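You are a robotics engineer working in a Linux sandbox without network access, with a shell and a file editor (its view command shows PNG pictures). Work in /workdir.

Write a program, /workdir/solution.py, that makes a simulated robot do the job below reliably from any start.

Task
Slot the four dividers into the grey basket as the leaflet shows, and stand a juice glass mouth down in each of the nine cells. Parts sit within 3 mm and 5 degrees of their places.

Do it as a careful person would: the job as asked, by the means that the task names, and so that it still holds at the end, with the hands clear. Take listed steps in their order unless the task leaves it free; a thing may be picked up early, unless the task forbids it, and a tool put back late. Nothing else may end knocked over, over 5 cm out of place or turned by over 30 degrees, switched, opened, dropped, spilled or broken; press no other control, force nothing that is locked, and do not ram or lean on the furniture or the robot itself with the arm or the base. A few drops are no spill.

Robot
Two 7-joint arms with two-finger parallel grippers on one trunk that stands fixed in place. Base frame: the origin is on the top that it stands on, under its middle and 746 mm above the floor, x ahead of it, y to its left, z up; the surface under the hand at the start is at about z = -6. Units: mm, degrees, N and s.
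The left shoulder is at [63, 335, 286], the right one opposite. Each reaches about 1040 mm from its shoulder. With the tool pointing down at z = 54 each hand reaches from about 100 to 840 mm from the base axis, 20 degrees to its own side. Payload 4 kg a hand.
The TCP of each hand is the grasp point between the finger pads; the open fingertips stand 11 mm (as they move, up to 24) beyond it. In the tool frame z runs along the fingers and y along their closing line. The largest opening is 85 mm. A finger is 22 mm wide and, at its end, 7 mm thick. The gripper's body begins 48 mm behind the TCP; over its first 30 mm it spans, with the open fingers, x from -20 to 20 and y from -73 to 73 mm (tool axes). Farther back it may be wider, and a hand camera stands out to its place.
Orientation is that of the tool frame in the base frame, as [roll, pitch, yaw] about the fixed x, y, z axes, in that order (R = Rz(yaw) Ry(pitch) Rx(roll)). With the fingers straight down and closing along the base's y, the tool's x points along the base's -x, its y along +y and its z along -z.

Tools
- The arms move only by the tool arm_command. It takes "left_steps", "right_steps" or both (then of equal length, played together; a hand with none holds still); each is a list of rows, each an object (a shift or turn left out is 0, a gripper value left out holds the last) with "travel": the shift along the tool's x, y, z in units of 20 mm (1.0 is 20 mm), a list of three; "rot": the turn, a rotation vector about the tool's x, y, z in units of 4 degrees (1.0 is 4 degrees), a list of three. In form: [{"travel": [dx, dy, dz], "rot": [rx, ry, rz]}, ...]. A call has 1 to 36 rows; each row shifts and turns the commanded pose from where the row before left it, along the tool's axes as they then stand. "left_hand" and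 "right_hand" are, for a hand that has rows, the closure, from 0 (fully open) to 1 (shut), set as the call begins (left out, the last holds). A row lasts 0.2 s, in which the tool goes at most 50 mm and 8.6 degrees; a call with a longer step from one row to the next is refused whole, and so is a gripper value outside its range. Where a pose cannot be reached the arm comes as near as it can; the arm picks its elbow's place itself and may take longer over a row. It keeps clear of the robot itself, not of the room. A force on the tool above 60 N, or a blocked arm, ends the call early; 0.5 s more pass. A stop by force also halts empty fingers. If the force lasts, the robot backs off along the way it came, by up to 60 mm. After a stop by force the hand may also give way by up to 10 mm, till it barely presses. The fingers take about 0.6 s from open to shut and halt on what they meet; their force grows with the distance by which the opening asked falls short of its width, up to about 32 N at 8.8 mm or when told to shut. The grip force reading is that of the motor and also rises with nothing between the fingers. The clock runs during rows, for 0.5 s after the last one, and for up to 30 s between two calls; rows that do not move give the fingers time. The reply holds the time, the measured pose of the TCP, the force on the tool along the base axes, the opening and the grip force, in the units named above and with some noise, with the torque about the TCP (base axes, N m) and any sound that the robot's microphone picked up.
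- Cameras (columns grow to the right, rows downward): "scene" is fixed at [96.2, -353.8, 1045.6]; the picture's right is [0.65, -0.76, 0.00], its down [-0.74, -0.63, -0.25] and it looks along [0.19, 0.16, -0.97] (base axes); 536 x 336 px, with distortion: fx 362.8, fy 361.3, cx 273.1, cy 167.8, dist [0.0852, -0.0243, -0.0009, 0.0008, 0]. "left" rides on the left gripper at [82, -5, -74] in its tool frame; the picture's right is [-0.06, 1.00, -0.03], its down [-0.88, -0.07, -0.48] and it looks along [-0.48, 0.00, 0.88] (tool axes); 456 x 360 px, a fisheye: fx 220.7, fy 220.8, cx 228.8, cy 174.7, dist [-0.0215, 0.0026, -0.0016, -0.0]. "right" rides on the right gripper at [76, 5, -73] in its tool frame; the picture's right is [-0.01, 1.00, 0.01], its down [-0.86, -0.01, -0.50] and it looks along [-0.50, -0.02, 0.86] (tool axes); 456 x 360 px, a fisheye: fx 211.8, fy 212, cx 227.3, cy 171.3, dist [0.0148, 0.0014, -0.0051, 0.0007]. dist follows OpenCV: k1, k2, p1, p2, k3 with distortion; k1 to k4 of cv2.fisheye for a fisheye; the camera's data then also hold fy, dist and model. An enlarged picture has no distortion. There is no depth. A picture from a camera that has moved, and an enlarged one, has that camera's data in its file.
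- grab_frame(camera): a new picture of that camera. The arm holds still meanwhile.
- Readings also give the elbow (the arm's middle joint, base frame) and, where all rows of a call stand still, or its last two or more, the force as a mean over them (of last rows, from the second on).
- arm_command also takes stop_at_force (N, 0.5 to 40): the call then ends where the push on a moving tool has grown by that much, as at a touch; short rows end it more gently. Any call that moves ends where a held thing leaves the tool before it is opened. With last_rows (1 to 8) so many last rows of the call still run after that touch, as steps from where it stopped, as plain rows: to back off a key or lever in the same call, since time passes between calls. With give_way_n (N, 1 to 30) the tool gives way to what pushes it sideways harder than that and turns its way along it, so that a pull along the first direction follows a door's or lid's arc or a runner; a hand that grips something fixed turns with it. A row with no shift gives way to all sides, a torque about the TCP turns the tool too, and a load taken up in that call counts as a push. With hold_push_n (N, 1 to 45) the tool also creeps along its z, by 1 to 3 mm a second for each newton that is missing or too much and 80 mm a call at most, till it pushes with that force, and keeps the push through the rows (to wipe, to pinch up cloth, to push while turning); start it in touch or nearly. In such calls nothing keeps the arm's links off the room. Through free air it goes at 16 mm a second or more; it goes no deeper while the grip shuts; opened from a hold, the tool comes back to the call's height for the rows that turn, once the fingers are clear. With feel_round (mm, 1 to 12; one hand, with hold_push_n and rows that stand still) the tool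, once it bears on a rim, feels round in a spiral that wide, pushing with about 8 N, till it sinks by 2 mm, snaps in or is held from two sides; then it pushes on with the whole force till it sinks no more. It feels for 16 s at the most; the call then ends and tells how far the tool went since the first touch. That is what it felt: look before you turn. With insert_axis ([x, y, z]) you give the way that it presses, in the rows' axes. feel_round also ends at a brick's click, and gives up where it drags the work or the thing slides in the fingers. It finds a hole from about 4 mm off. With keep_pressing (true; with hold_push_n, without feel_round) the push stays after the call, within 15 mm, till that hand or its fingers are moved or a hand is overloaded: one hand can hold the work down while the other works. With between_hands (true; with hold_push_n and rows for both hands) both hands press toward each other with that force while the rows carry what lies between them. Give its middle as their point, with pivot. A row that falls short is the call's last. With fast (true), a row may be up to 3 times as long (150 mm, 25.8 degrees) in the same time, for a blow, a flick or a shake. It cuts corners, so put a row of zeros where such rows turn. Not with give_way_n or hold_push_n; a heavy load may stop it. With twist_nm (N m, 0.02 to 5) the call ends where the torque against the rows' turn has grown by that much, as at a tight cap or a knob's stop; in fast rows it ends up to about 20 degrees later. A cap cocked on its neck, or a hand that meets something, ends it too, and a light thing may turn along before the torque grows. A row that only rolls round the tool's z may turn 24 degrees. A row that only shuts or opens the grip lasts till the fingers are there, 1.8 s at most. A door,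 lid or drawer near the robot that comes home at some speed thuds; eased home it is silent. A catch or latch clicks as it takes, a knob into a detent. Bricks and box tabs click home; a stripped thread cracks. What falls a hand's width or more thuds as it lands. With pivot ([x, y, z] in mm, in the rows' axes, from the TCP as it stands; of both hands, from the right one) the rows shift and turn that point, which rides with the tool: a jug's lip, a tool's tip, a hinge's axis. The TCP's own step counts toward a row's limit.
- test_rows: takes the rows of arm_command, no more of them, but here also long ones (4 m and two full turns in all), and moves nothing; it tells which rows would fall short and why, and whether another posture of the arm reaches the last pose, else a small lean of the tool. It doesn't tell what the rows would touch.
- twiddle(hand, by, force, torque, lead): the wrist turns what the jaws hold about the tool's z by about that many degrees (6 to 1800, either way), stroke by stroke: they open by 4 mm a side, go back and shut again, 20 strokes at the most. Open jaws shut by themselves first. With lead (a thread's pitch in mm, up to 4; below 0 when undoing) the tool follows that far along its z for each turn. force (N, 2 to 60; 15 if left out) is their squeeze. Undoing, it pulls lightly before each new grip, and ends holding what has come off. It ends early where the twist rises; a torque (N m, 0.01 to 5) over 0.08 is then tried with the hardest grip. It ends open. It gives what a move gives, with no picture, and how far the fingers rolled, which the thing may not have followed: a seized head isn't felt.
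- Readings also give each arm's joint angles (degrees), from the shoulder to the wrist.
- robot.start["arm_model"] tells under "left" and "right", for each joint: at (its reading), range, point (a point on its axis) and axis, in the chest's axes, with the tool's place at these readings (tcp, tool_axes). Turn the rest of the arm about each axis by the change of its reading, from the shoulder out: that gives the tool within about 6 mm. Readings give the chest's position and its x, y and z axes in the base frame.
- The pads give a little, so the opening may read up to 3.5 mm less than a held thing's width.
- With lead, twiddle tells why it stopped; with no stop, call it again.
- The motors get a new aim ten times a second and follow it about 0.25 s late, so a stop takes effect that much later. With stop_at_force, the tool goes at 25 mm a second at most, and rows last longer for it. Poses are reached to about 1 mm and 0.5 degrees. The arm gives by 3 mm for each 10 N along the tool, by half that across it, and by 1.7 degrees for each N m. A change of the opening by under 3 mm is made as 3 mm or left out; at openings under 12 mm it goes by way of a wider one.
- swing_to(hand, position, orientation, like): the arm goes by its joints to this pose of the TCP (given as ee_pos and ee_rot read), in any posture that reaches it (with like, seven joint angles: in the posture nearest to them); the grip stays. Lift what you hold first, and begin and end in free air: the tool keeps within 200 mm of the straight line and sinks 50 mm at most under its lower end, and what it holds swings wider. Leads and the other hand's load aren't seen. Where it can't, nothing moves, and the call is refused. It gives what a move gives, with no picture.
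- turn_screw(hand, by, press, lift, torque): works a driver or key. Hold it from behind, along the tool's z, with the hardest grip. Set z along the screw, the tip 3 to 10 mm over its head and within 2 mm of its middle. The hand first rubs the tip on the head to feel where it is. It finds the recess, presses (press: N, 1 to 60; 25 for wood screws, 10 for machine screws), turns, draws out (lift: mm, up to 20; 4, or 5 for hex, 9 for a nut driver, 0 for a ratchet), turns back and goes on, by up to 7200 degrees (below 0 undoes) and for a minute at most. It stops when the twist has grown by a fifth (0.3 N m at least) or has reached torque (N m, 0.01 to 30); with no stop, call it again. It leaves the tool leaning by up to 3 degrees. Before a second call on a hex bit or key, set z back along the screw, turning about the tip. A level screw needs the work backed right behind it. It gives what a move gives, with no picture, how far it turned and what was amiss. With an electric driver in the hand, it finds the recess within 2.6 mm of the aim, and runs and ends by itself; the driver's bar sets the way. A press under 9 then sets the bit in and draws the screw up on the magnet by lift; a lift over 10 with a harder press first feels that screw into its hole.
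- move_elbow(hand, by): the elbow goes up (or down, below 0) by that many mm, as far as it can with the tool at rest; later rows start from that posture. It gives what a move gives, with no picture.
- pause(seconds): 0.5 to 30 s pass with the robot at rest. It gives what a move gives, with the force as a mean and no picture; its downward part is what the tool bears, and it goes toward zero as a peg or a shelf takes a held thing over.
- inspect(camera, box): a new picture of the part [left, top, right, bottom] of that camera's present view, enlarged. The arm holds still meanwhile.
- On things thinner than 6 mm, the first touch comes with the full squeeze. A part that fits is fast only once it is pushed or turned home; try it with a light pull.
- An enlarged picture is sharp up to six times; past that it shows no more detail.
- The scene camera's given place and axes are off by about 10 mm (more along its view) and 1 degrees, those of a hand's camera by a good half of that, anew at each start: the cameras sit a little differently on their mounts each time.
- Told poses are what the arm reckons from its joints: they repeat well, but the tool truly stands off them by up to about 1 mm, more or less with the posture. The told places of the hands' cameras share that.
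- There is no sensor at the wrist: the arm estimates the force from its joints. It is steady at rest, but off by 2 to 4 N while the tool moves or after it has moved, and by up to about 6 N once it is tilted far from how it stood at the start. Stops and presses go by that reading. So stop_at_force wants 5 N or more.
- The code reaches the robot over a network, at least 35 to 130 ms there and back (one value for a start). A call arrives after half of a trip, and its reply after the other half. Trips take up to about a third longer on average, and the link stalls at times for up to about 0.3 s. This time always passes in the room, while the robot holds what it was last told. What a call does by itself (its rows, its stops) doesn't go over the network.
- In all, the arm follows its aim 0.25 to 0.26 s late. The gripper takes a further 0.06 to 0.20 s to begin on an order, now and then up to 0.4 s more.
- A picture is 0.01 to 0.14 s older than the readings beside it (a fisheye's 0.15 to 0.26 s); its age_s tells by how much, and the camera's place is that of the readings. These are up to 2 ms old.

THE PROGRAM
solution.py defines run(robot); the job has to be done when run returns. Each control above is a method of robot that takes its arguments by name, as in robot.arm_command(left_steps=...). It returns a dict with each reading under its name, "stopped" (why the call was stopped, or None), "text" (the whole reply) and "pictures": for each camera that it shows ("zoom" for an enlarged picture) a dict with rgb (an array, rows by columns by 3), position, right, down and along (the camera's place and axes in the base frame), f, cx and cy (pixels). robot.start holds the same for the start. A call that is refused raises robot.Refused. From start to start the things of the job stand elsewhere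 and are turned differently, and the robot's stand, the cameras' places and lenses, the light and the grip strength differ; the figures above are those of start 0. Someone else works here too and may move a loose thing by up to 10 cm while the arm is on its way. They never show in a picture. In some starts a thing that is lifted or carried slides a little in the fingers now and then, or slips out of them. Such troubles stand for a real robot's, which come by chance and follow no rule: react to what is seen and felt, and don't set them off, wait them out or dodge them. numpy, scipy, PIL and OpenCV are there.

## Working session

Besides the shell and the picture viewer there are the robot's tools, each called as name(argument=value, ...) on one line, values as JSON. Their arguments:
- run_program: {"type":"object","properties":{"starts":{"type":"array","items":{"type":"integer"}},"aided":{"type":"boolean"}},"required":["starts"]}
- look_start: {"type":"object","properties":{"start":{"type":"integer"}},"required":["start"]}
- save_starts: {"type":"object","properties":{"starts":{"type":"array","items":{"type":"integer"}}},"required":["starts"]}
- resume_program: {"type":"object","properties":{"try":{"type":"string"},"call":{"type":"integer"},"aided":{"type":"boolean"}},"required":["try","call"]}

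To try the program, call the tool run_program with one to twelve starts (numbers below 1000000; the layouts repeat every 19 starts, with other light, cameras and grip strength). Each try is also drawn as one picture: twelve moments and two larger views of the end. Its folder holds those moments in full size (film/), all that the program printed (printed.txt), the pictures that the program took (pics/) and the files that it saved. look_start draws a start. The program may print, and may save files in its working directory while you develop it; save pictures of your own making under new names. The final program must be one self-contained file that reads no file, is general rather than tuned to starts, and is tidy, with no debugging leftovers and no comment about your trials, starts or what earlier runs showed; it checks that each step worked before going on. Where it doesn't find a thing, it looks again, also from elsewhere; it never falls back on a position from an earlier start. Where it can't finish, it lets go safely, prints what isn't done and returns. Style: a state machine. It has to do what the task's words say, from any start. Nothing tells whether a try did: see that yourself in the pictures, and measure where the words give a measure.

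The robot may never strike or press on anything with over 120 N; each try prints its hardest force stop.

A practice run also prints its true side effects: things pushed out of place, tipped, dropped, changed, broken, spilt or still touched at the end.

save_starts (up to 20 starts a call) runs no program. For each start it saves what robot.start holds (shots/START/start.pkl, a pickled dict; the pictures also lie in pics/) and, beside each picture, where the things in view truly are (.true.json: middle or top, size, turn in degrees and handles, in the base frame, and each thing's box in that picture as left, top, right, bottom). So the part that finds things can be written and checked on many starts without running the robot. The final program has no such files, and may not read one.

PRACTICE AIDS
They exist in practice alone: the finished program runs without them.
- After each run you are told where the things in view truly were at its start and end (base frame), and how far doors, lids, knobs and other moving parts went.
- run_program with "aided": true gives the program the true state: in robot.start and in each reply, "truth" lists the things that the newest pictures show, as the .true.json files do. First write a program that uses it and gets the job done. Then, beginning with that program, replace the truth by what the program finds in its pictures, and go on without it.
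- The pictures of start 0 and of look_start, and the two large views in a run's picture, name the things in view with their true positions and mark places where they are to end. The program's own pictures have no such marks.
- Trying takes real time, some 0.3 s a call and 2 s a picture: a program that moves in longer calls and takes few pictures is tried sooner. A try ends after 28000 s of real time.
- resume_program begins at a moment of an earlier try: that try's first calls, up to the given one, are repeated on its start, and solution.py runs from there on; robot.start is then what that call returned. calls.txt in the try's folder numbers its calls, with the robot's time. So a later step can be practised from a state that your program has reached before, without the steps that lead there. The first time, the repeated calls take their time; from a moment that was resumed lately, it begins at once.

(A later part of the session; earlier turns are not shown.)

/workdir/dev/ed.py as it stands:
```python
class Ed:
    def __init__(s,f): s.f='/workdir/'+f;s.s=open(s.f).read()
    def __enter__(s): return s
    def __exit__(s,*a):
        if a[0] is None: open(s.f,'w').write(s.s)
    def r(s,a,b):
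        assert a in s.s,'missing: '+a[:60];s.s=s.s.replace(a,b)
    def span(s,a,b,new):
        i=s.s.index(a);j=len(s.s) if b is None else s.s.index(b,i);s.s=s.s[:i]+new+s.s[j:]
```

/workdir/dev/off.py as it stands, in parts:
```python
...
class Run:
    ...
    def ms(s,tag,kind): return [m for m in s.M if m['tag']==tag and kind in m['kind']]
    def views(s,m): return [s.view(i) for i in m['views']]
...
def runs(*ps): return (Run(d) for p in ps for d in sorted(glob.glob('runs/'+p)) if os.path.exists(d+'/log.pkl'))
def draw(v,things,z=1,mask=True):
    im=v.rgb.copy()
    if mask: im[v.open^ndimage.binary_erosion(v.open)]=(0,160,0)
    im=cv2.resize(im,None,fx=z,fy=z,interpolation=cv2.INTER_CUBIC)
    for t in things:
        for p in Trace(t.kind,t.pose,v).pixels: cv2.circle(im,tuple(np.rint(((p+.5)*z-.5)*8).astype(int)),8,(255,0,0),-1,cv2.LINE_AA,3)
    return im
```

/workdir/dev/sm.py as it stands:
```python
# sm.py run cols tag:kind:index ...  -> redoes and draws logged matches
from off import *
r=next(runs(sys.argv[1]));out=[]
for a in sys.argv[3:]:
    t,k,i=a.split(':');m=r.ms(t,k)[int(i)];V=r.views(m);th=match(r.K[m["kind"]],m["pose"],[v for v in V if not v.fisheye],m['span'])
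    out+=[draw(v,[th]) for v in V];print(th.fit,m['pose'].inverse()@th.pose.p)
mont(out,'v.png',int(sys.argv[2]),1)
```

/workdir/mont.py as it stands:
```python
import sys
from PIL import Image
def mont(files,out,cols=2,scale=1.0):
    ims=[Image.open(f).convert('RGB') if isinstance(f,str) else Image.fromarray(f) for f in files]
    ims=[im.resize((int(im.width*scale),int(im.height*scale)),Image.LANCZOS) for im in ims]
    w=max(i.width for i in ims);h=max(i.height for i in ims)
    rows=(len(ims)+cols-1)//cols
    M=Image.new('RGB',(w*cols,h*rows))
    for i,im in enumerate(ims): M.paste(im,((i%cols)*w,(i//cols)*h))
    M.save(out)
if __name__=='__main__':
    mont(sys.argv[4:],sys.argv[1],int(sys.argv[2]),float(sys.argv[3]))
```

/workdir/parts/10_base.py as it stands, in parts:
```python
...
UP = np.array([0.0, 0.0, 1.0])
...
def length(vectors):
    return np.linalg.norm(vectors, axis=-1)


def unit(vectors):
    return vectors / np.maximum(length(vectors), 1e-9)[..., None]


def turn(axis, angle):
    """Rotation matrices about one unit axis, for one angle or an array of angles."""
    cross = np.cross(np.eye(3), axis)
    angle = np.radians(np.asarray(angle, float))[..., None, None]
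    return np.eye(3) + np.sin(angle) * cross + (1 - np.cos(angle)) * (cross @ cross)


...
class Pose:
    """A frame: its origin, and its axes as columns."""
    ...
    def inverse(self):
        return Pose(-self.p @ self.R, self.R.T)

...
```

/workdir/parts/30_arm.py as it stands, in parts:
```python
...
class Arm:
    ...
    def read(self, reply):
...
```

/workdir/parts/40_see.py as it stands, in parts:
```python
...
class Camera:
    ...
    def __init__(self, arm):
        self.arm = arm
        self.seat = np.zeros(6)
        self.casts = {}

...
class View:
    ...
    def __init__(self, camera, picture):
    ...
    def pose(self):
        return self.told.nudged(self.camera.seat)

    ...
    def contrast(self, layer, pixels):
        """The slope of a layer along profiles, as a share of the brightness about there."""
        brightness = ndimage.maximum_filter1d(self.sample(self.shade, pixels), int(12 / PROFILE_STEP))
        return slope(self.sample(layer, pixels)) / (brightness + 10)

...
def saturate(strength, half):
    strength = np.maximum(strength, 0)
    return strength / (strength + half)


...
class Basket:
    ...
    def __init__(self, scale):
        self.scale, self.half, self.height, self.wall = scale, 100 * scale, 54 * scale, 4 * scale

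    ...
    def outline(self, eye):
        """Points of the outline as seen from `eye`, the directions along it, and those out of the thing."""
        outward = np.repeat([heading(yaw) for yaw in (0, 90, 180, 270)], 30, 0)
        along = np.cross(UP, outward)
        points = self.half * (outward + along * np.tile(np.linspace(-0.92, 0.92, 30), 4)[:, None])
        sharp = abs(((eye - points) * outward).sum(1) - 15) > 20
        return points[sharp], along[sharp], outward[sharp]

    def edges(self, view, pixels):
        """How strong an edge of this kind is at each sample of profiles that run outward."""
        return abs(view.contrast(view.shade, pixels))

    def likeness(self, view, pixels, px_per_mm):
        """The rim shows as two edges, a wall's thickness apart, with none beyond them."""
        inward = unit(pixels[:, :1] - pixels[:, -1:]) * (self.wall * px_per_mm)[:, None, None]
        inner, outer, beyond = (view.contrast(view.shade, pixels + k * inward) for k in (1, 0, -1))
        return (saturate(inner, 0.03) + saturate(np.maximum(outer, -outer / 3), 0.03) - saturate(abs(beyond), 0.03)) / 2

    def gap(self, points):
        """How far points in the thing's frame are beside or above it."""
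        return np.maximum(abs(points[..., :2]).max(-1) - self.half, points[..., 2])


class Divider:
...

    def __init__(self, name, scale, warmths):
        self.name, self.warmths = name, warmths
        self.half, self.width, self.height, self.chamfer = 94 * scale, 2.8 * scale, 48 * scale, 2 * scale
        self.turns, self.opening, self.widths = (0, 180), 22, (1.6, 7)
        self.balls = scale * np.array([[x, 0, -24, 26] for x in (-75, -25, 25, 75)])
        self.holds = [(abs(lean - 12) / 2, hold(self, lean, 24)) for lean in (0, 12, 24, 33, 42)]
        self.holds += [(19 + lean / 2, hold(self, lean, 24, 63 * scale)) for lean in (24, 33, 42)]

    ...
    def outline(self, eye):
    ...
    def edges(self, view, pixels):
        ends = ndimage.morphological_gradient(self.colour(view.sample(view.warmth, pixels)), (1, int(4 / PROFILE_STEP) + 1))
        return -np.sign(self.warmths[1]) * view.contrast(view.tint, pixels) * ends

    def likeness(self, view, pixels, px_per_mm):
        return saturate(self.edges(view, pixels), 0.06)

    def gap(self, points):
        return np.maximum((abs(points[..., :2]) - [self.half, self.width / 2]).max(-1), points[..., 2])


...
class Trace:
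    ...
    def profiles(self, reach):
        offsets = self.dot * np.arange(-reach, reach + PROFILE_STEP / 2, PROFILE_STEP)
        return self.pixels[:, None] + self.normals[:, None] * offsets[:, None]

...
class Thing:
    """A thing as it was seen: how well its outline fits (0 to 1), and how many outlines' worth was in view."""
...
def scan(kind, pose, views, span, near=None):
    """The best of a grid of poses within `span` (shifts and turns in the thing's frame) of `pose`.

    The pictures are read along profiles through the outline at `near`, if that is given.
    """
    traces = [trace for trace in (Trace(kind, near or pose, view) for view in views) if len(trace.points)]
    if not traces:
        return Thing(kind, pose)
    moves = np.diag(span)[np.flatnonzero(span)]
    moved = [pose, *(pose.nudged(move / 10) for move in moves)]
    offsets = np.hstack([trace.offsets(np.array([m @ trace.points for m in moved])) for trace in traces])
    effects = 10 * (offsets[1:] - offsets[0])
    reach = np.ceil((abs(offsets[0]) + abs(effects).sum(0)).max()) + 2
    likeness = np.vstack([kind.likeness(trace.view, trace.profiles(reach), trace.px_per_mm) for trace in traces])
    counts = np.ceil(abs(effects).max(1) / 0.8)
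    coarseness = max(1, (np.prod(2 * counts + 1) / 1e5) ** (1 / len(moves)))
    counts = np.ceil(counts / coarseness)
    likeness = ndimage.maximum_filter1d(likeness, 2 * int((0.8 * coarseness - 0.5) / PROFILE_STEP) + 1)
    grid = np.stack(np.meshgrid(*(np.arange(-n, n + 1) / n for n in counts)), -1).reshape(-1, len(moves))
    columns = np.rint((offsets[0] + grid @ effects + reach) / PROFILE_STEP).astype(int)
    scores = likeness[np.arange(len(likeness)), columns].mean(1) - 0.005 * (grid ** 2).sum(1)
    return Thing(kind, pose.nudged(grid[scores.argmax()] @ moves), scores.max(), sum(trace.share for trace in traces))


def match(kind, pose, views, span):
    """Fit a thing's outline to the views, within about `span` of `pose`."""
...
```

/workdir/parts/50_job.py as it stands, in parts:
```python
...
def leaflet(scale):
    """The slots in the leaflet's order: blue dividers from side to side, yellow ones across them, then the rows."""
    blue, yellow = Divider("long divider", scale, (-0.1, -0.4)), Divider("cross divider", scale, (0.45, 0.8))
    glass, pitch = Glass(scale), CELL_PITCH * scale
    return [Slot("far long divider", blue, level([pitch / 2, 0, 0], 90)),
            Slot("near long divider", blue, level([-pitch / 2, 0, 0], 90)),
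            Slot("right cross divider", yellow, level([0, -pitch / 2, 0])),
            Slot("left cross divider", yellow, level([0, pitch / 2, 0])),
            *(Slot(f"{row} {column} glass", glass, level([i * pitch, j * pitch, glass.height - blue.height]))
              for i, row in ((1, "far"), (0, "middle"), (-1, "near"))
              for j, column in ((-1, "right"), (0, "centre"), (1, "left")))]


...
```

```bash
cd /workdir && awk '$1==155,$1==173' runs/012_start28/trace.txt | grep -v "pic\|STATE" | cut -c1-125; echo; awk '$1==219,$1==240' runs/012_start27/trace.txt | grep -v "pic\|STATE"| cut -c1-125; python3 dev/sm.py 012_start28 3 confirm:long:1 align:long:1
```

```text
155 swing_to left REFUSED it found no way there; nothing moved [ 200. -240.  290.] [ 56.9  49.4 -56.3  49.5  39.5  95.8  83.6
156 swing_to right REFUSED it found no way there; nothing moved [ 200. -420.  290.] [-108.6  -31.2  -38.4  123.5  -19.    82.
157 swing_to right REFUSED it found no way there; nothing moved [ 198.7 -419.2  291.3] [-98.  -27.6 -35.  123.6 -15.8  80.  -
158 swing right t 375.4 [ 198.9 -419.8  290.5] [ 179.9    0.  -123.9] F [ 0.8 -3.1  3.4] w 85.3 dq 3.0 [-90 -25 -32 124 -13  
159 swing_to right REFUSED it found no way there; nothing moved [ 198.7 -419.2  291.3] [-98.  -27.6 -35.  123.6 -15.8  80.  -
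160 swing right t 385.5 [ 199.7 -419.8  289.8] [-179.9   -0.2    0.1] F [ 0.7 -2.   1.8] w 85.3 dq 5.0 [-60 -20 -17 124  -6  
161 swing right t 389.5 [ 200.3 -519.8  289.9] [-179.9    0.    45.1] F [ 1.  -1.5  1.3] w 85.3 dq 8.0 [-102  -10  -40  116  
162 swing right t 392.2 [ 279.5 -420.   215. ] [-179.9  -25.    45. ] F [ 1.4 -0.9  0.9] w 85.3 dq 4.0 [-150   -6  -87  132  
163 swing right t 396.7 [ 200.2 -519.9  289.5] [-179.8   -0.2   45.2] F [-0.2 -0.8  0. ] w 85.3 dq 2.0 [-136   32 -117  116  
164 swing left t 402.2 [ 280.3 -239.8  214.8] [ 179.8  -24.8 -135. ] F [-0.7 -0.2 -0.3] w 3.2 dq 5.0 [  29   78 -106   67   7
165 swing left t 405.7 [291.7 -40.5 191.5] [-179.8  -23.8  -96. ] F [ 0.8  0.3 -0.2] w 3.2 dq 4.0 [  -3   68 -106  116   72  
166 arm_c left t 407.0 [290.9 -39.9 135.2] [-179.8  -23.8  -96. ] F [0.9 0.7 0. ] w 3.2 T [-13  21 -19]
167 arm_c left t 407.8 [291.2 -40.1 135.6] [-179.8  -23.8  -96. ] F [0.9 0.7 0.1] w 3.2 T [-14  22 -19]
   # MATCH align see_basket basket d [-0.4 -0.8 -0.5] [ 0.  0. -0.] fit 0.96 shown 0.7 err [-0.6 -0.4 -1. ] 0.3
   # MATCH align align long_divider d [ 0.6 -0.3  7. ] [0. 0. 0.] fit 0.93 shown 0.6 err [-1.7 -1.   2.1] 0.1
171 arm_c left t 410.4 [290.9 -40.9 129.7] [-179.9  -23.7  -96. ] F [0.6 0.9 1. ] w 3.2 T [-3 13 -3]
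172 arm_c left t 413.2 [291.1 -40.6 104.5] [-179.9  -24.4  -95.9] F [0.2 0.  1.6] w 3.2 T [ 13   1 -13] stopped in row 11 (le
   # JAM near_long_divider [-0.7 -0.2 50.5]
173 arm_c left t 414.2 [291.2 -41.4 135.6] [-179.9  -23.9  -95.9] F [0.2 0.8 1.5] w 3.2 T [-10  -1 -15]

219 swing right t 466.0 [452.2 228.6 188.4] [-180.   -12.    72.4] F [ 0.5 -0.7  0.6] w 85.1 dq 4.0 [ 32  62 -65  53  54  77 
220 test_rows right every row is in reach
   # PLAN right [452.5 230.2  48. ] 72 lean 12 [-1.8  0.   1.8]
221 arm_c right t 467.2 [451.4 228.8 114.3] [-180.   -12.    72.4] F [ 1.3 -1.   2.4] w 85.1 T [ 3 24 -9]
222 arm_c right t 468.0 [451.6 228.7 114.6] [-180.   -12.    72.3] F [ 1.6 -1.1  2.2] w 85.1 T [ 6 26 -7]
   # MATCH confirm confirm cross_divider d [0.6 2.  3.2] [ 0.   0.  -0.2] fit 0.79 shown 0.6 err [-1.   1.   1.2] 0.3
226 arm_c right t 470.7 [450.2 229.7  87.4] [-180.   -11.9   72.3] F [ 0.9 -1.8  1.5] w 21.6 T [12 13 -5]
227 arm_c right t 472.6 [450.  230.3  52.3] [-180.   -11.8   72.3] F [-0.6 -1.6  0.5] w 21.6 T [ 22 -10  -5]
228 arm_c right t 473.8 [450.  230.3  52.6] [180.  -11.9  72.4] F [-0.3 -1.4  0.8] w 3.2 T [19 -7 -4]
229 arm_c right t 475.2 [450.9 229.6  78.1] [-180.   -11.8   72.3] F [ 0.3 -0.2  0.2] w 3.2 T [ -1   9 -10]
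230 arm_c right t 476.7 [450.1 230.6 188.4] [-179.9  -11.8   72.4] F [ 1.8 -1.2  1.7] w 3.2 T [ 8 31 -2]
231 swing right t 483.5 [419.9 -39.7 204.8] [179.9   0.2 135. ] F [ 1.  -1.   0.6] w 3.2 dq 4.0 [ -2  59 -90  91  59  90  46]
232 swing right t 485.6 [324.2 -93.1 188.7] [-179.9  -12.   172.9] F [1.8 0.7 0.7] w 3.2 dq 3.0 [  -9   69 -104  105   54   9
233 arm_c right t 486.8 [324.  -93.3 132.4] [-179.9  -12.   173.4] F [ 1.7 -0.5  1.4] w 3.2 T [18 20  0]
234 arm_c right t 487.6 [324.3 -93.5 132.9] [-179.9  -12.   173.3] F [ 2.  -0.5  1.5] w 3.2 T [19 23 -1]
   # MATCH align see_basket basket d [ 1.9 -2.3  1.3] [0.  0.  0.1] fit 0.96 shown 0.8 err [ 0.7 -0.2 -0.7] 0.2
   # MATCH align align cross_divider d [ 0.9 -0.1  2.1] [0. 0. 0.] fit 0.80 shown 0.7 err [-0.8 -0.2  1.4] 0.4
238 arm_c right t 489.9 [325.8 -95.6 134.2] [-179.9  -12.   173.3] F [-0.5 -0.6  0.6] w 3.2 T [ 19 -15  -2]
239 arm_c right t 492.9 [326.2 -95.7 106.8] [180.  -12.3 173.2] F [-0.4 -1.1  2.2] w 3.2 T [  6 -18 -21] stopped in row 12 (r
   # JAM right_cross_divider [-0.2 -0.1 49.5]
240 arm_c right t 493.8 [325.6 -96.  139.5] [179.9 -11.9 173.2] F [ 0.8 -0.3 -0.3] w 3.2 T [11  8 -3]
1.0 [-0.1 -1.7  1.4]
0.9318181818181818 [ 0.6 -0.3  7. ]
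```

View /workdir/v.png

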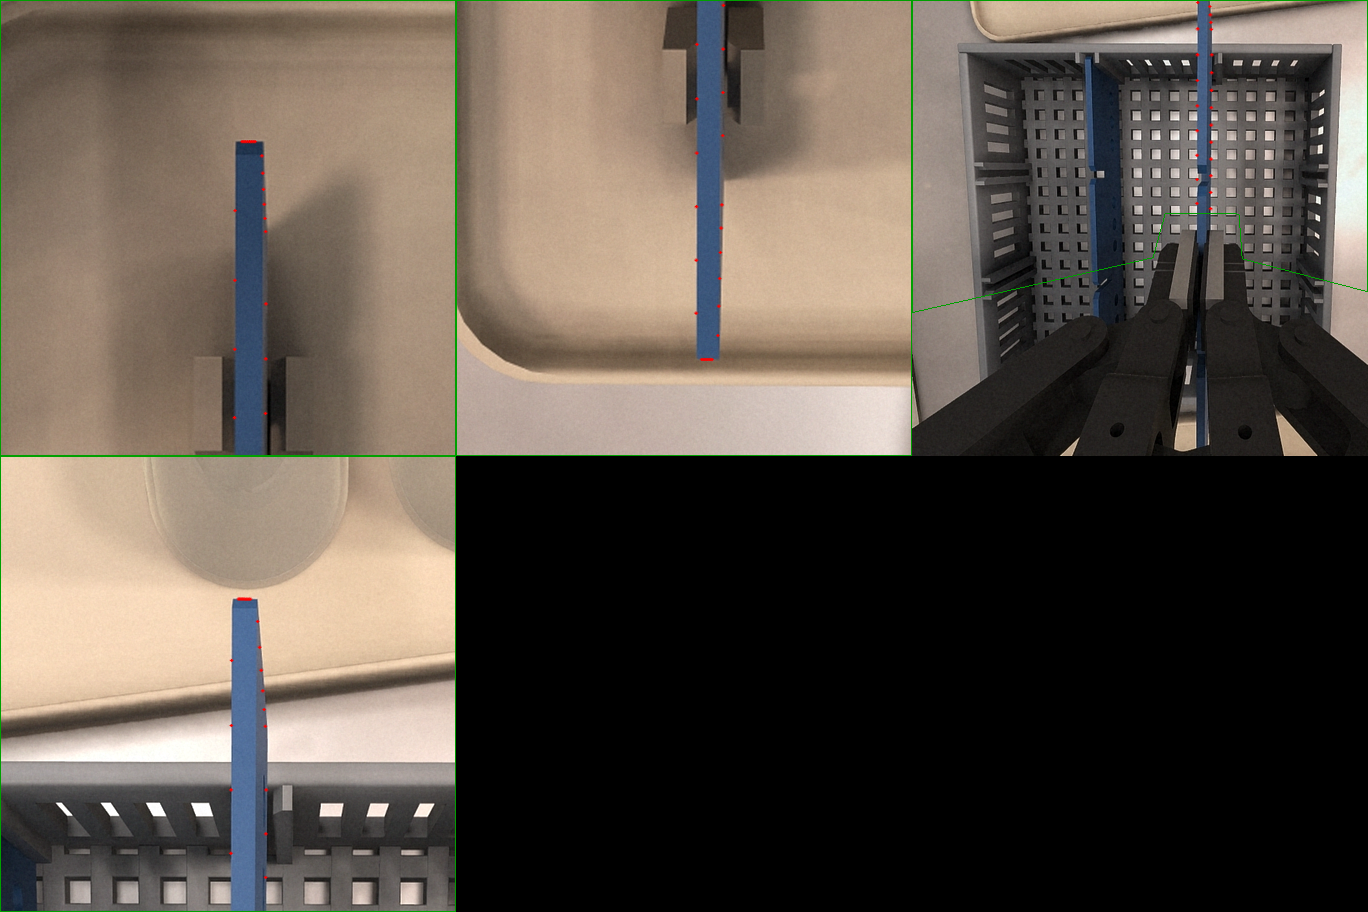

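```bash
cd /workdir && cat > dev/sl.py <<'EOF'
# slides in the fingers between grasp and align
from off import *
import re
for r in runs(*sys.argv[1:]):
    lines=open(r.d+'/trace.txt').read().split('\n');G={};st=''
    for l in lines:
        if '# STATE' in l: st=l.split()[2]
        m=re.match(r'(\d+) arm_c \w+ t \S+ \[(.*?)\] \[(.*?)\]',l)
        if m and st=='grasp': G[int(m[1])]=Pose(np.array(m[2].split(),float),Rotation.from_euler('xyz',np.array(m[3].split(),float),degrees=True).as_matrix())
    last=None;small=[]
    for l in r.L:
        if l['zoom'] or not l['truth']: continue
        if l['tag']=='confirm': last=l
        if l['tag']=='align' and last:
            g=G[max(n for n in G if n<l['n'])];s=l['side'];P=Pose(np.array(l['read'][s+'_ee_pos']),Rotation.from_euler('xyz',l['read'][s+'_ee_rot'],degrees=True).as_matrix())
            ok=lambda T:[t for t in T if t['name'] in r.K]
            b=min(ok(l['truth']),key=lambda t:length(t['centre']-P.p));a=min((t for t in last['truth'] if t['name']==b['name']),key=lambda t:length(t['centre']-g.p))
            d=P.inverse()@b['centre']-g.inverse()@a['centre'];lean=np.degrees(np.arcsin(P.R[2,0]));dw=(P.R@d)@turn(UP,P.yaw)
            if length(d)>2.2: print(r.name,b['name'][:5],'lean %d'%round(lean),'level frame',dw,'dir %.0f'%np.degrees(np.arctan2(dw[0],-dw[2])),'tilt',b['tilt'])
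            else: small.append([b['name'][0]=='j',*dw])
            last=None
    small=np.array(small)
    for k in 0,1:
        if (small[:,0]==k).any(): print('    small',k,small[small[:,0]==k,1:].mean(0),small[small[:,0]==k,1:].std(0),end='')
    print()
EOF
python3 dev/sl.py '010*' '012*'; python3 - <<'EOF'
import sys;sys.path+=['dev']
from off import *
out=[]
for r in runs('012_start28','012_start27'):
    for k in('long','cross'):
        m=r.ms('verify',k)[0];out+=[v.rgb for v in r.views(m)[1:]]
mont(out,'v.png',4,0.8)
EOF
```

```text
010_20 long  lean 24 level frame [ 0.7 -1.2 -2.3] dir 17 tilt 0
    small 0 [ 0.9 -1.  -0.2] [0.4 0.5 0.8]    small 1 [ 0.  -0.5 -0.3] [0.4 0.4 0.6]
010_22 long  lean 33 level frame [ 0.3  2.1 -0.8] dir 21 tilt 0
010_22 cross lean 12 level frame [0.2 2.6 0. ] dir 92 tilt 0
    small 0 [ 0.1  1.3 -0.2] [0.4 0.1 0.1]    small 1 [-0.4 -0.2 -0.2] [0.5 0.7 0.4]
    small 0 [-0.2 -1.1  0.2] [0.4 0.6 0.3]    small 1 [-0.1 -0.2 -0.3] [0.6 0.5 0.3]
012_22 long  lean 24 level frame [0.7 2.3 0.3] dir 114 tilt 0
    small 0 [-0.4  1.  -0.2] [0.2 0.1 0.2]    small 1 [-0.5  0.1 -0.4] [0.4 0.7 0.4]
    small 0 [-0.5  0.9 -0.3] [0.2 0.4 0.2]    small 1 [-0.2 -0.1 -0.1] [0.3 0.2 0.4]
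012_27 long  lean 12 level frame [ 1.4  2.1 -0.2] dir 82 tilt 0
012_27 cross lean 12 level frame [ 1.1  1.2 -7.3] dir 8 tilt 1
012_27 juice lean 24 level frame [ 0.8  0.6 -2.4] dir 18 tilt 179
012_27 juice lean 24 level frame [ -1.4   0.6 -11. ] dir -7 tilt 179
012_27 juice lean 34 level frame [-1.4 -0.1 -1.7] dir -40 tilt 180
    small 0 [-0.1 -0.1 -0.2] [0.2 0.3 0.3]    small 1 [-0.1 -0.  -1. ] [0.7 0.6 0.3]
012_28 long  lean 24 level frame [ 0.1  0.7 -3.3] dir 3 tilt 0
012_28 long  lean 24 level frame [ 2.4  0.2 -5.5] dir 24 tilt 2
012_28 cross lean 12 level frame [  0.4  -0.4 -14.6] dir 1 tilt 0
012_28 juice lean 24 level frame [ 0.4  0.6 -5.3] dir 4 tilt 179
    small 0 [ 0.5  0.2 -0. ] [0.3 0.8 0.3]    small 1 [-0.1 -0.1  0.5] [0.4 0.4 0.3]
012_36 long  lean 12 level frame [ 0.1  0.4 -4.7] dir 1 tilt 0
012_36 cross lean 24 level frame [ 0.1 -0.1 -2.9] dir 3 tilt 3
012_36 juice lean 24 level frame [-0.8 -0.4 -3.1] dir -14 tilt 179
    small 0 [-0.3  0.5  0. ] [0.3 0.2 0.4]    small 1 [-0.2 -0.3 -0.2] [0.3 0.4 0.4]
```

View /workdir/v.png

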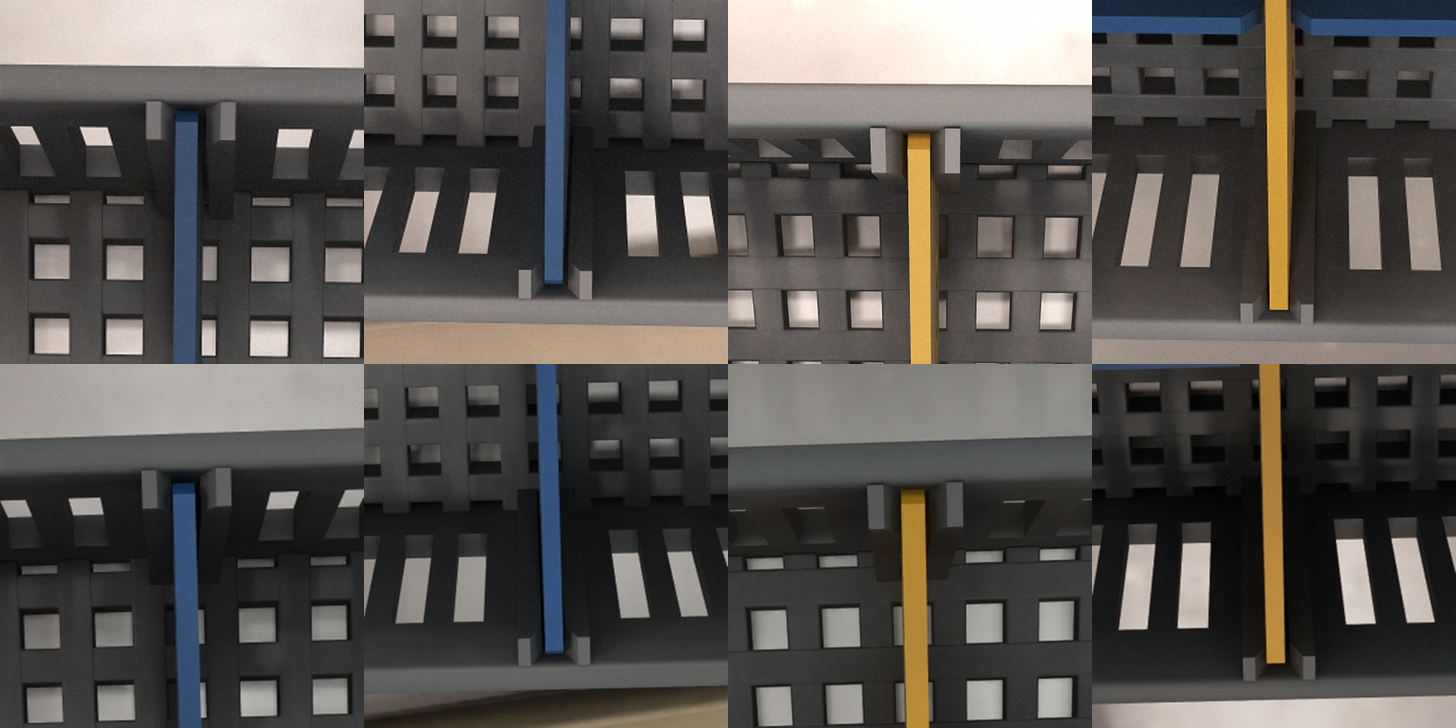

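```bash
cd /workdir && cat > dev/b1.py <<'EOF'
from off import *
out=[]
for r in runs('012_start2[24]'):
    for m in r.ms('align','basket')+r.ms('verify','basket'):
        t=[t for t in r.L[m['views'][0]]['truth'] or [] if t['name']=='glass basket']
        if t and length(m['got'].p[:2]-t[0]['centre'][:2])>2.8:
            V=r.views(m);print(r.name,m['tag'],m['slot'],m['fit'],m['got'].p[:2]-t[0]['centre'][:2]);out.append(draw(V[0],[Thing(r.K['basket'],m['got'])]))
mont(out[:3],'v.png',3,1)
EOF
python3 dev/b1.py
```

```text
012_22 align 10 0.6666666666666666 [ 0.5 -2.8]
012_22 align 10 0.6962025316455697 [ 0.6 -3.6]
012_22 align 10 0.6794871794871795 [ 0.7 -3.2]
012_22 verify 10 0.7931034482758621 [ 0.5 -3.7]
012_22 verify 10 0.8372093023255814 [ 0.7 -3.9]
012_24 align 11 0.6415094339622641 [-0.4 -5.6]
```

View /workdir/v.png

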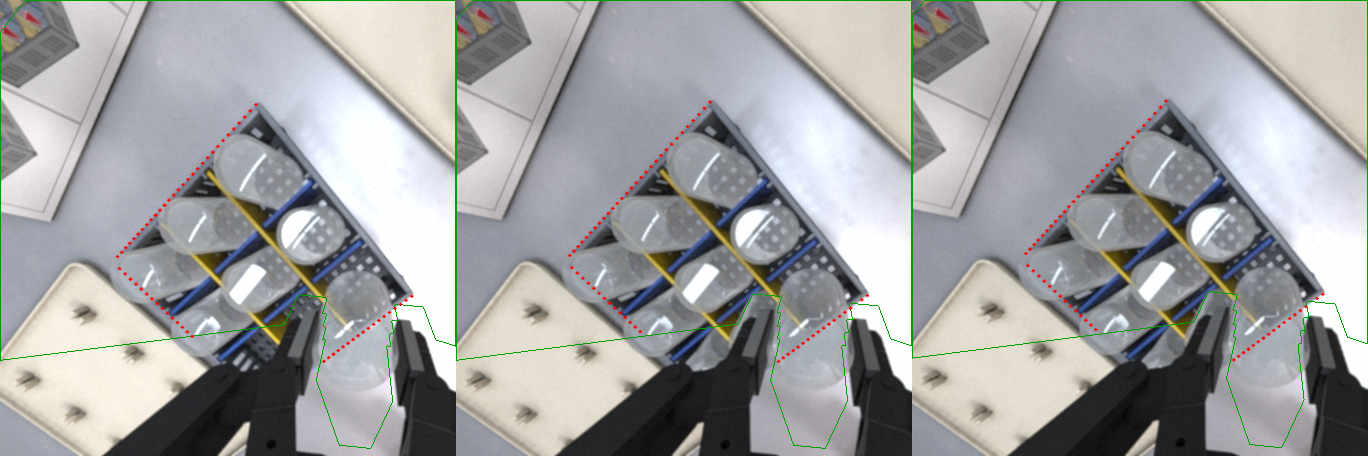

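```bash
cd /workdir && cat > dev/b2.py <<'EOF'
from off import *
W=float(sys.argv[1]);A=[]
for r in runs(*sys.argv[2:]):
    k=r.K['basket'];k.wall=W*r.scale;E=[]
    for m in r.ms('align','basket')+r.ms('verify','basket'):
        t=[t for t in r.L[m['views'][0]]['truth'] or [] if t['name']=='glass basket']
        if not t: continue
        th=match(k,m['pose'],r.views(m),m['span']);E.append([*(th.pose.p-[*t[0]['centre'][:2],t[0]['foot_top_z'][1]]),th.fit*100])
    E=np.array(E);A.append(E.std(0));print(r.name,'mean',E.mean(0),'std',E.std(0)*10,'max',abs(E-np.median(E,0)).max(0)[:3],'minfit %d'%E[:,3].min())
print(W,np.mean(A,0)*100)
EOF
python3 dev/b2.py 4 '012*' | tail -1; PYTHONPATH=dev python3 - <<'EOF'
from ed import Ed
with Ed('parts/40_see.py') as e:
    e.r("54 * scale, 4 * scale","54 * scale, 5 * scale")
    e.r("""        sharp = abs(((eye - points) * outward).sum(1) - 15) > 20
        return points[sharp], along[sharp], outward[sharp]
""","""        from_outside = ((eye - points) * outward).sum(1, keepdims=True) > -self.wall
        return points - self.wall * outward * from_outside, along, outward
""")
    e.span("    def likeness(self, view, pixels, px_per_mm):\n        \"\"\"The rim","    def gap(self, points):\n        \"\"\"How far",'''    def likeness(self, trace, pixels):
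        """The rim shows as two edges, a wall's thickness apart, with none beyond them. The far one is its outline."""
        wall = unit(pixels[:, -1:] - pixels[:, :1]) * (self.wall * trace.px_per_mm)[:, None, None]
        from_outside = (abs(trace.points).max(1) < self.half - 1)[:, None, None]
        inner, outer, beyond = (trace.view.contrast(trace.view.shade, pixels + (k + from_outside) * wall) for k in (-1, 0, 1))
        return (saturate(inner, 0.03) + saturate(np.maximum(outer, -outer / 3), 0.03) - saturate(abs(beyond), 0.03)) / 2

''')
    e.r("""    def likeness(self, view, pixels, px_per_mm):
        return saturate(self.edges(view, pixels), 0.06)""","""    def likeness(self, trace, pixels):
        return saturate(self.edges(trace.view, pixels), 0.06)""")
    e.r("""    def likeness(self, view, pixels, px_per_mm):
        \"\"\"Glass is faint, so what counts is that an edge runs the right way.\"\"\"
""","""    def likeness(self, trace, pixels):
        \"\"\"Glass is faint, so what counts is that an edge runs the right way.\"\"\"
        view = trace.view
""")
    e.r("kind.likeness(trace.view, trace.profiles(reach), trace.px_per_mm)","kind.likeness(trace, trace.profiles(reach))")
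    e.r("def __init__(self, name, scale, warmths):","def __init__(self, name, scale, warmths, chamfer):")
    e.r("48 * scale, 2 * scale","48 * scale, chamfer * scale")
with Ed('parts/50_job.py') as e:
    e.r("(-0.1, -0.4))","(-0.1, -0.4), 2)");e.r("(0.45, 0.8))","(0.45, 0.8), 0)")
EOF
(python3 dev/b2.py 4.5 '012*' | tail -1; python3 dev/b2.py 5.5 '012*' | tail -1) & python3 dev/b2.py 5 '012*'; wait
```

```text
4.0 [ 50.1  86.4  38.  743.5]
012_21 mean [ 0.1  0.1 -1.4 91.8] std [ 4.   3.8  4.  82.9] max [1.2 1.2 1. ] minfit 63
012_22 mean [ 0.5  1.4 -0.4 88.8] std [  5.3   4.    1.9 104.9] max [1.5 0.9 0.6] minfit 72
012_24 mean [-0.4  0.2  0.2 90.7] std [  6.9  14.3  10.4 101.5] max [1.3 7.  4.9] minfit 53
012_27 mean [-0.7  1.  -1.3 93.8] std [ 9.  11.5  7.5 59.3] max [1.9 2.5 2.9] minfit 75
012_28 mean [-0.5  0.1 -0.7 92.3] std [ 2.8  2.4  3.2 63.5] max [0.7 0.4 0.9] minfit 76
012_36 mean [-0.5 -0.4  0.1 95.3] std [ 1.2  1.7  1.8 30.6] max [0.3 0.4 0.5] minfit 89
5.0 [ 48.4  62.9  47.9 737.9]
4.5 [ 58.1  88.   62.7 834.3]
5.5 [ 53.3  80.   86.1 755.2]
```

```bash
cd /workdir && cat dev/c3.py; cat > dev/b1.py <<'EOF'
from off import *
out=[]
for r in runs('012_start2[47]'):
    for m in r.ms('align','basket')+r.ms('verify','basket'):
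        t=[t for t in r.L[m['views'][0]]['truth'] or [] if t['name']=='glass basket']
        if not t or m['slot']<7: continue
        V=r.views(m);th=match(r.K['basket'],m['pose'],V,m['span']);e=th.pose.p-[*t[0]['centre'][:2],t[0]['foot_top_z'][1]]
        if length(e)>3.5:
            print(r.name,m['tag'],m['slot'],th.fit,e);out+=[draw(v,[th]) for v in V]
mont(out[:6],'v.png',2,1)
EOF
python3 dev/b1.py
```

```text
from off import *
for r in runs(*sys.argv[1:]):
    for c in r.C.values(): c.seat=np.zeros(6)
    last=r.ix('survey')[-1];S=[r.shot(i) for i in r.ix('calibrate') if i>last];b=true(S[0][0],'glass basket')[0];t=time.time()
    B=calibrate(S,spot_basket(S[0][:1],Basket(1.),50))
    print(r.name,len(S),'err',B.pose.p-b.p,'%.1f'%wrap(B.pose.yaw-b.yaw,90),'size %.1f'%(200*B.kind.scale-[t['size'][0] for t in S[0][0].truth if t['name']=='glass basket'][0]),'fit %.2f'%B.fit,*[c.seat for c in r.C.values()],'%.0fs'%(time.time()-t))
    print('    ',*[B.pose.inverse()@match(B.kind,B.pose,V[-1:],[3,3,4,0,0,1]).pose.p for V in S]) if len(sys.argv)==2 else 0
012_24 align 11 0.5370370370370371 [-0.2 -6.7  5. ]
012_27 align 10 1.0 [ 1.   1.7 -4.2]
```

View /workdir/v.png

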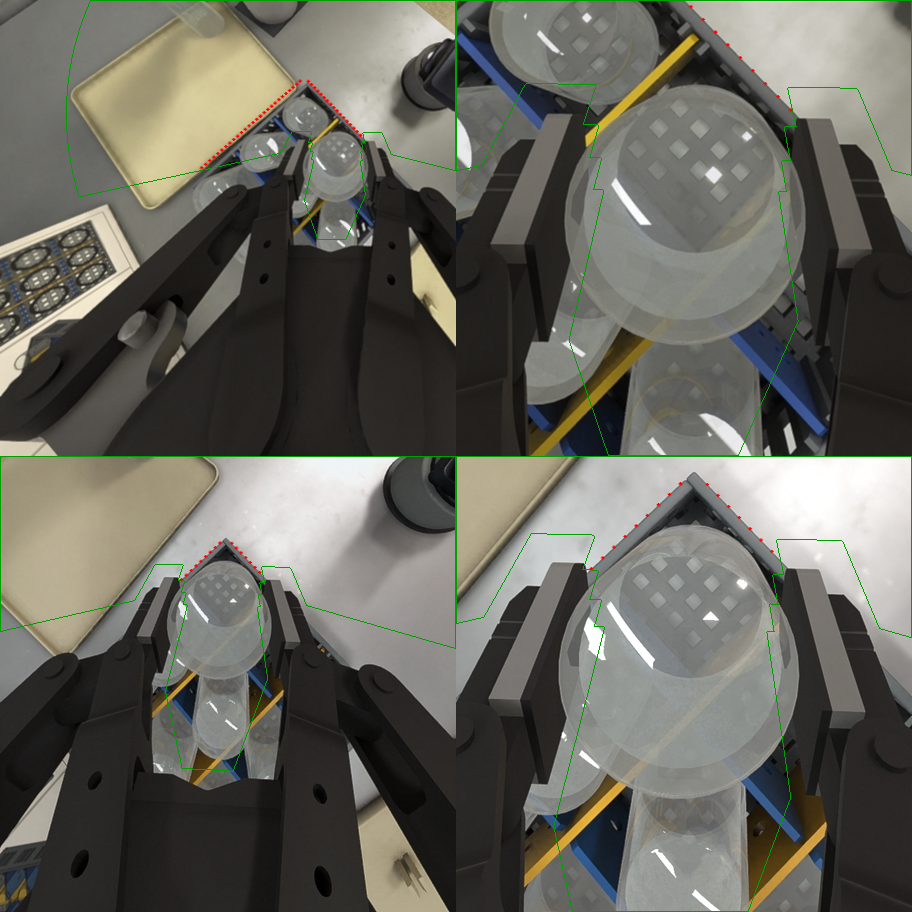

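```bash
cd /workdir && (python3 dev/c3.py '012_start2[1248]' 012_start36 & python3 dev/c3.py 012_start27; wait); python3 - <<'EOF'
import sys;sys.path+=['dev']
from off import *
r=next(runs('012_start27'))
for m in r.ms('verify','basket'):
    l=r.L[m['views'][0]];t=[t for t in l['truth'] or [] if t['name']=='glass basket']
    if t:
        th=match(r.K['basket'],m['pose'],r.views(m),m['span']);print(l['side'],np.round(l['read'][l['side']+'_ee_rot'][1:]),np.round(l['read'][l['side']+'_joint angles']),th.pose.p-[*t[0]['centre'][:2],t[0]['foot_top_z'][1]])
EOF
```

```text
012_27 10 err [ 0.2 -0.3 -1.7] 0.3 size 1.0 fit 0.96 [-1.7 -8.4 -4.5 -0.5  0.1 -0.1] [ 4.6  1.3  8.6 -0.8 -0.6  0.1] 48s
     [ 0.2  0.  -0.2] [-0.1 -0.1 -0.6] [0.2 0.1 0.1] [-0.  -0.1  0.3] [ 0.  -0.3 -0. ] [ 0.  -0.   0.4] [0.  0.1 0.6] [ 0.2 -0.  -1.1] [-0.3  0.3 -0.6] [-1.6  0.6 -0.5]
012_21 8 err [ 1.1 -0.1 -2. ] -0.1 size 0.7 fit 0.97 [ 4.1 -3.   6.6 -0.  -0.2 -0. ] [ 3.4  6.7  3.7 -0.8 -0.2  0.3] 33s
012_22 10 err [ 0.1  1.1 -0.7] -0.5 size -0.5 fit 1.00 [ 3.3  0.8 -7.7  0.   0.5  1.2] [ 1.8  6.2 -6.7 -0.2 -0.3 -0.2] 34s
012_24 10 err [-0.2  0.3 -0.2] -0.4 size -0.2 fit 0.96 [-3.3 -1.1 -5.4 -0.1  0.1 -0.2] [ 0.6  1.2 -5.4  0.5  0.3  0.1] 43s
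012_28 10 err [-0.3 -0.  -1. ] 0.3 size 0.3 fit 0.97 [ 3.2 -1.8 -8.5 -0.  -0.  -0.2] [  1.6  -3.7 -12.6  -0.7   0.2  -0. ] 41s
012_36 10 err [-0.6 -0.5  0.1] 0.3 size 0.0 fit 0.96 [ 6.   3.7 -0.2 -0.4  0.2 -0. ] [ 0.6 -2.  -5.9  0.   0.4 -0.2] 45s
left [-24.  83.] [-106.  -52. -148.   67.   -8.   83. -130.] [-0.2 -1.1 -1.1]
right [-12. -97.] [  75.   31.   30.  109.  -10.   54. -138.] [-0.5  2.1 -0.3]
right [-33. -97.] [  67.   44.   23.   83.    4.   83. -144.] [-0.6  2.6 -1.4]
left [-12.  -7.] [ 65.  34.   2. 100.  14.  41. -67.] [-0.3 -0.  -1. ]
left [-24.  -7.] [ 71.  25.   5. 117.  38.  31. -92.] [-0.5 -0.6 -1.2]
left [-24.  -7.] [ 68.  35.   3.  91.  27.  45. -77.] [-0.5  0.  -1.8]
right [-24. -52.] [  74.   31.   29.  102.   11.   55. -107.] [-1.8  2.6 -0.3]
right [-34. -74.] [  70.   46.   22.   73.   11.   84. -130.] [-1.7  2.1 -2. ]
right [-24. -52.] [  60.   20.    2.  118.   27.   54. -129.] [-0.8  1.9 -0.3]
right [-24. -52.] [  64.   26.    2.  107.   25.   59. -129.] [-1.8  2.1 -1.2]
right [-24. -52.] [  68.   33.    3.   95.   22.   65. -128.] [-1.9  1.2 -1.6]
right [ -34. -142.] [  75.   38.   49.  100.  -20.   89. -159.] [ 1.3  2.2 -0.8]
right [-24. -52.] [  73.   24.    1.  110.   22.   62. -136.] [-1.2  1.3 -2.2]
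```

```bash
cd /workdir && cat > dev/i1.py <<'EOF'
from off import *
for r in runs(*sys.argv[2:]):
    done=set()
    for m in r.ms('inspect','basket'):
        if m['views'][0] in done: continue
        done.add(m['views'][0]);V=r.views(m);k=r.K['basket'];B=match(k,m['pose'],V,(6,6,5,0,0,2)).pose
        for v in V:
            if sys.argv[1]=='1': v.told=B@match(k,B,[v],(4,4,4,0,0,1)).pose.inverse()@v.told
        kind=r.slots[m['slot']].kind;S=[s for s in r.slots[:m['slot']+1] if s.kind is kind];o=[]
        for s in S:
            th=match(kind,B@s.pose,V,kind.slack);d=(B@s.pose).inverse()@th.pose.p;o.append('%s %d'%(d,th.fit*100) if len(S)<3 else '%.1f/%d'%(length(d[:2]),th.fit*100))
        print(r.name,kind.name[:5],*o)
EOF
python3 dev/i1.py 0 '012*' > /tmp/a0 & python3 dev/i1.py 1 '012*' > /tmp/a1; wait; paste -d'|' /tmp/a0 <(cut -c13- /tmp/a1) | tr -s ' '
```

```text
012_21 long [-0.8 -0.4 1.7] 94 [-0.2 0.6 0.8] 92| [-0.6 -0.4 1.3] 95 [-0.1 0.7 0.7] 94
012_21 cross [1.3 0.5 2.5] 52 [0.4 0.5 2.5] 49| [1.3 0.6 2.1] 58 [0.7 0.4 2.5] 55
012_21 cross [0.7 0.5 2.5] 53| [0.7 0.6 1.9] 59
012_21 cross [0.7 0.5 2.5] 51| [0.7 0.5 2.1] 57
012_21 juice 0.6/75 0.4/56 0.7/78 0.6/81 0.3/75 0.6/72 1.0/79 0.4/65 0.8/66| 0.5/76 0.5/58 1.3/76 0.5/82 0.1/69 0.5/75 1.0/80 0.1/67 0.8/66
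012_22 long [0.1 0.6 3.4] 69 [0.3 0.3 2.8] 69| [0.2 0.4 1.8] 81 [0.2 0.5 1.5] 79
012_22 cross [-0.5 0. -0.2] 77 [-0.3 1. -1.5] 88| [-0.5 0.1 0.2] 76 [-0.2 1.2 -1.5] 87
012_22 juice 0.7/70 0.3/68 0.0/66 0.6/77 0.8/82 0.3/77 2.9/68 0.5/72 0.1/74| 0.6/72 0.2/66 0.1/69 0.6/80 0.7/84 0.4/78 3.1/74 0.5/78 0.1/73
012_22 juice 0.7/74 0.3/75 0.5/64 0.6/83 0.6/79 0.3/76 4.7/71| 0.6/76 0.2/75 0.1/64 0.5/83 0.6/81 0.4/77 4.9/71
012_22 juice 0.7/76 0.2/76 0.4/65 0.6/83 0.7/78 0.4/78 4.3/71| 0.6/77 0.2/76 0.1/63 0.6/81 0.6/79 0.4/78 4.2/72
012_22 juice 0.7/77 0.3/74 0.3/62 0.6/83 0.7/81 0.3/77 3.3/68| 0.6/74 0.2/75 0.1/66 0.6/84 0.6/81 0.3/77 3.4/70
012_22 juice 0.7/76 0.3/73 0.2/65 0.5/82 0.6/79 0.3/80 2.1/73| 0.6/74 0.2/75 0.1/64 0.4/83 0.6/78 0.4/80 2.1/76
012_24 long [ 0.8 -0.1 1.9] 88 [-0.6 -0.2 3.3] 88| [ 0.7 -0.2 1.5] 91 [-0.2 0.2 1.5] 93
012_24 cross [ 0.3 -1.1 -1.4] 84 [ 0.4 0.1 -1.1] 88| [ 0.4 -1.2 -1.5] 87 [ 0.6 0.1 -1.1] 84
012_24 juice 1.4/76 1.3/84 0.8/72 0.9/82 0.5/84 0.6/80 0.4/66 4.6/75| 1.4/77 1.2/84 1.0/73 1.0/81 0.4/86 0.6/79 0.2/65 4.7/79
012_24 juice 1.1/74 1.2/81 0.8/70 1.0/71 0.3/82 0.7/77 0.6/67 0.5/78 0.6/78| 1.1/76 1.2/79 0.9/68 1.1/70 0.2/83 0.7/76 0.6/67 0.4/78 0.5/77
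012_27 long [0.6 0.8 3.9] 89 [-0.7 -0.2 1.8] 75| [-0.1 0.3 1.8] 91 [-0.7 -0.1 1.8] 87
012_27 long [-0.7 0.7 1.4] 73| [-0.7 0.5 1.2] 88
012_27 cross [0. 0. 0.] 0| [0. 0. 0.] 0
012_27 cross [-0.7 0.8 2.9] 53 [ 0.3 -0.3 2.9] 49| [-0.7 0.4 1.5] 59 [-1.2 -0.3 1.3] 57
012_27 juice 1.2/76 1.6/77 3.5/69 0.6/75 0.7/85 1.8/67 1.4/73 0.5/75 1.1/75| 1.0/79 0.9/81 2.3/70 0.9/79 0.5/90 1.1/74 0.8/73 1.2/81 1.6/75
012_27 juice 1.1/77 1.2/79 1.5/65| 1.1/71 0.8/80 1.1/68
012_28 long [0. 0. 0.4] 93 [ 0. -0.6 0. ] 0| [0. 0. 0.4] 93 [ 0. -0.6 0. ] 0
012_28 long [0.2 0.1 0.9] 89 [-0.5 0.1 0.8] 87| [0.1 0.1 0.9] 90 [-0.5 0.2 0.8] 89
012_28 cross [-2.6 0.3 1.5] 46 [-1.7 -0.3 1.9] 53| [-2.6 0.2 1.5] 47 [-1.4 -0.3 1.1] 49
012_36 long [-0.5 -0.2 1.2] 88 [-0.2 0.2 1.3] 87| [-0.4 -0.1 1.4] 90 [-0.1 0.2 1.5] 87
012_36 cross [-1.6 0.2 1.1] 66 [ 1.2 -0.3 1.1] 79| [-1.6 0.3 1.2] 68 [-0.3 -0.4 1.7] 73
012_36 juice 1.2/65 0.8/74 0.8/69 0.6/66 0.8/75 0.4/68 0.3/72 0.3/78 0.2/69| 1.2/64 0.8/75 0.8/70 0.6/67 0.8/74 0.5/67 0.3/71 0.3/80 0.3/70
```

```bash
cd /workdir && python3 dev/sm.py 012_start28 4 inspect:cross:0 inspect:long:-1 && python3 -c "
from PIL import Image;i=Image.open('/workdir/v.png');i.resize((i.width*3//4,i.height*3//4)).save('/workdir/v.png')"
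```

```text
0.460431654676259 [-2.6  0.3  1.5]
0.875 [-0.5  0.2  0.9]
```

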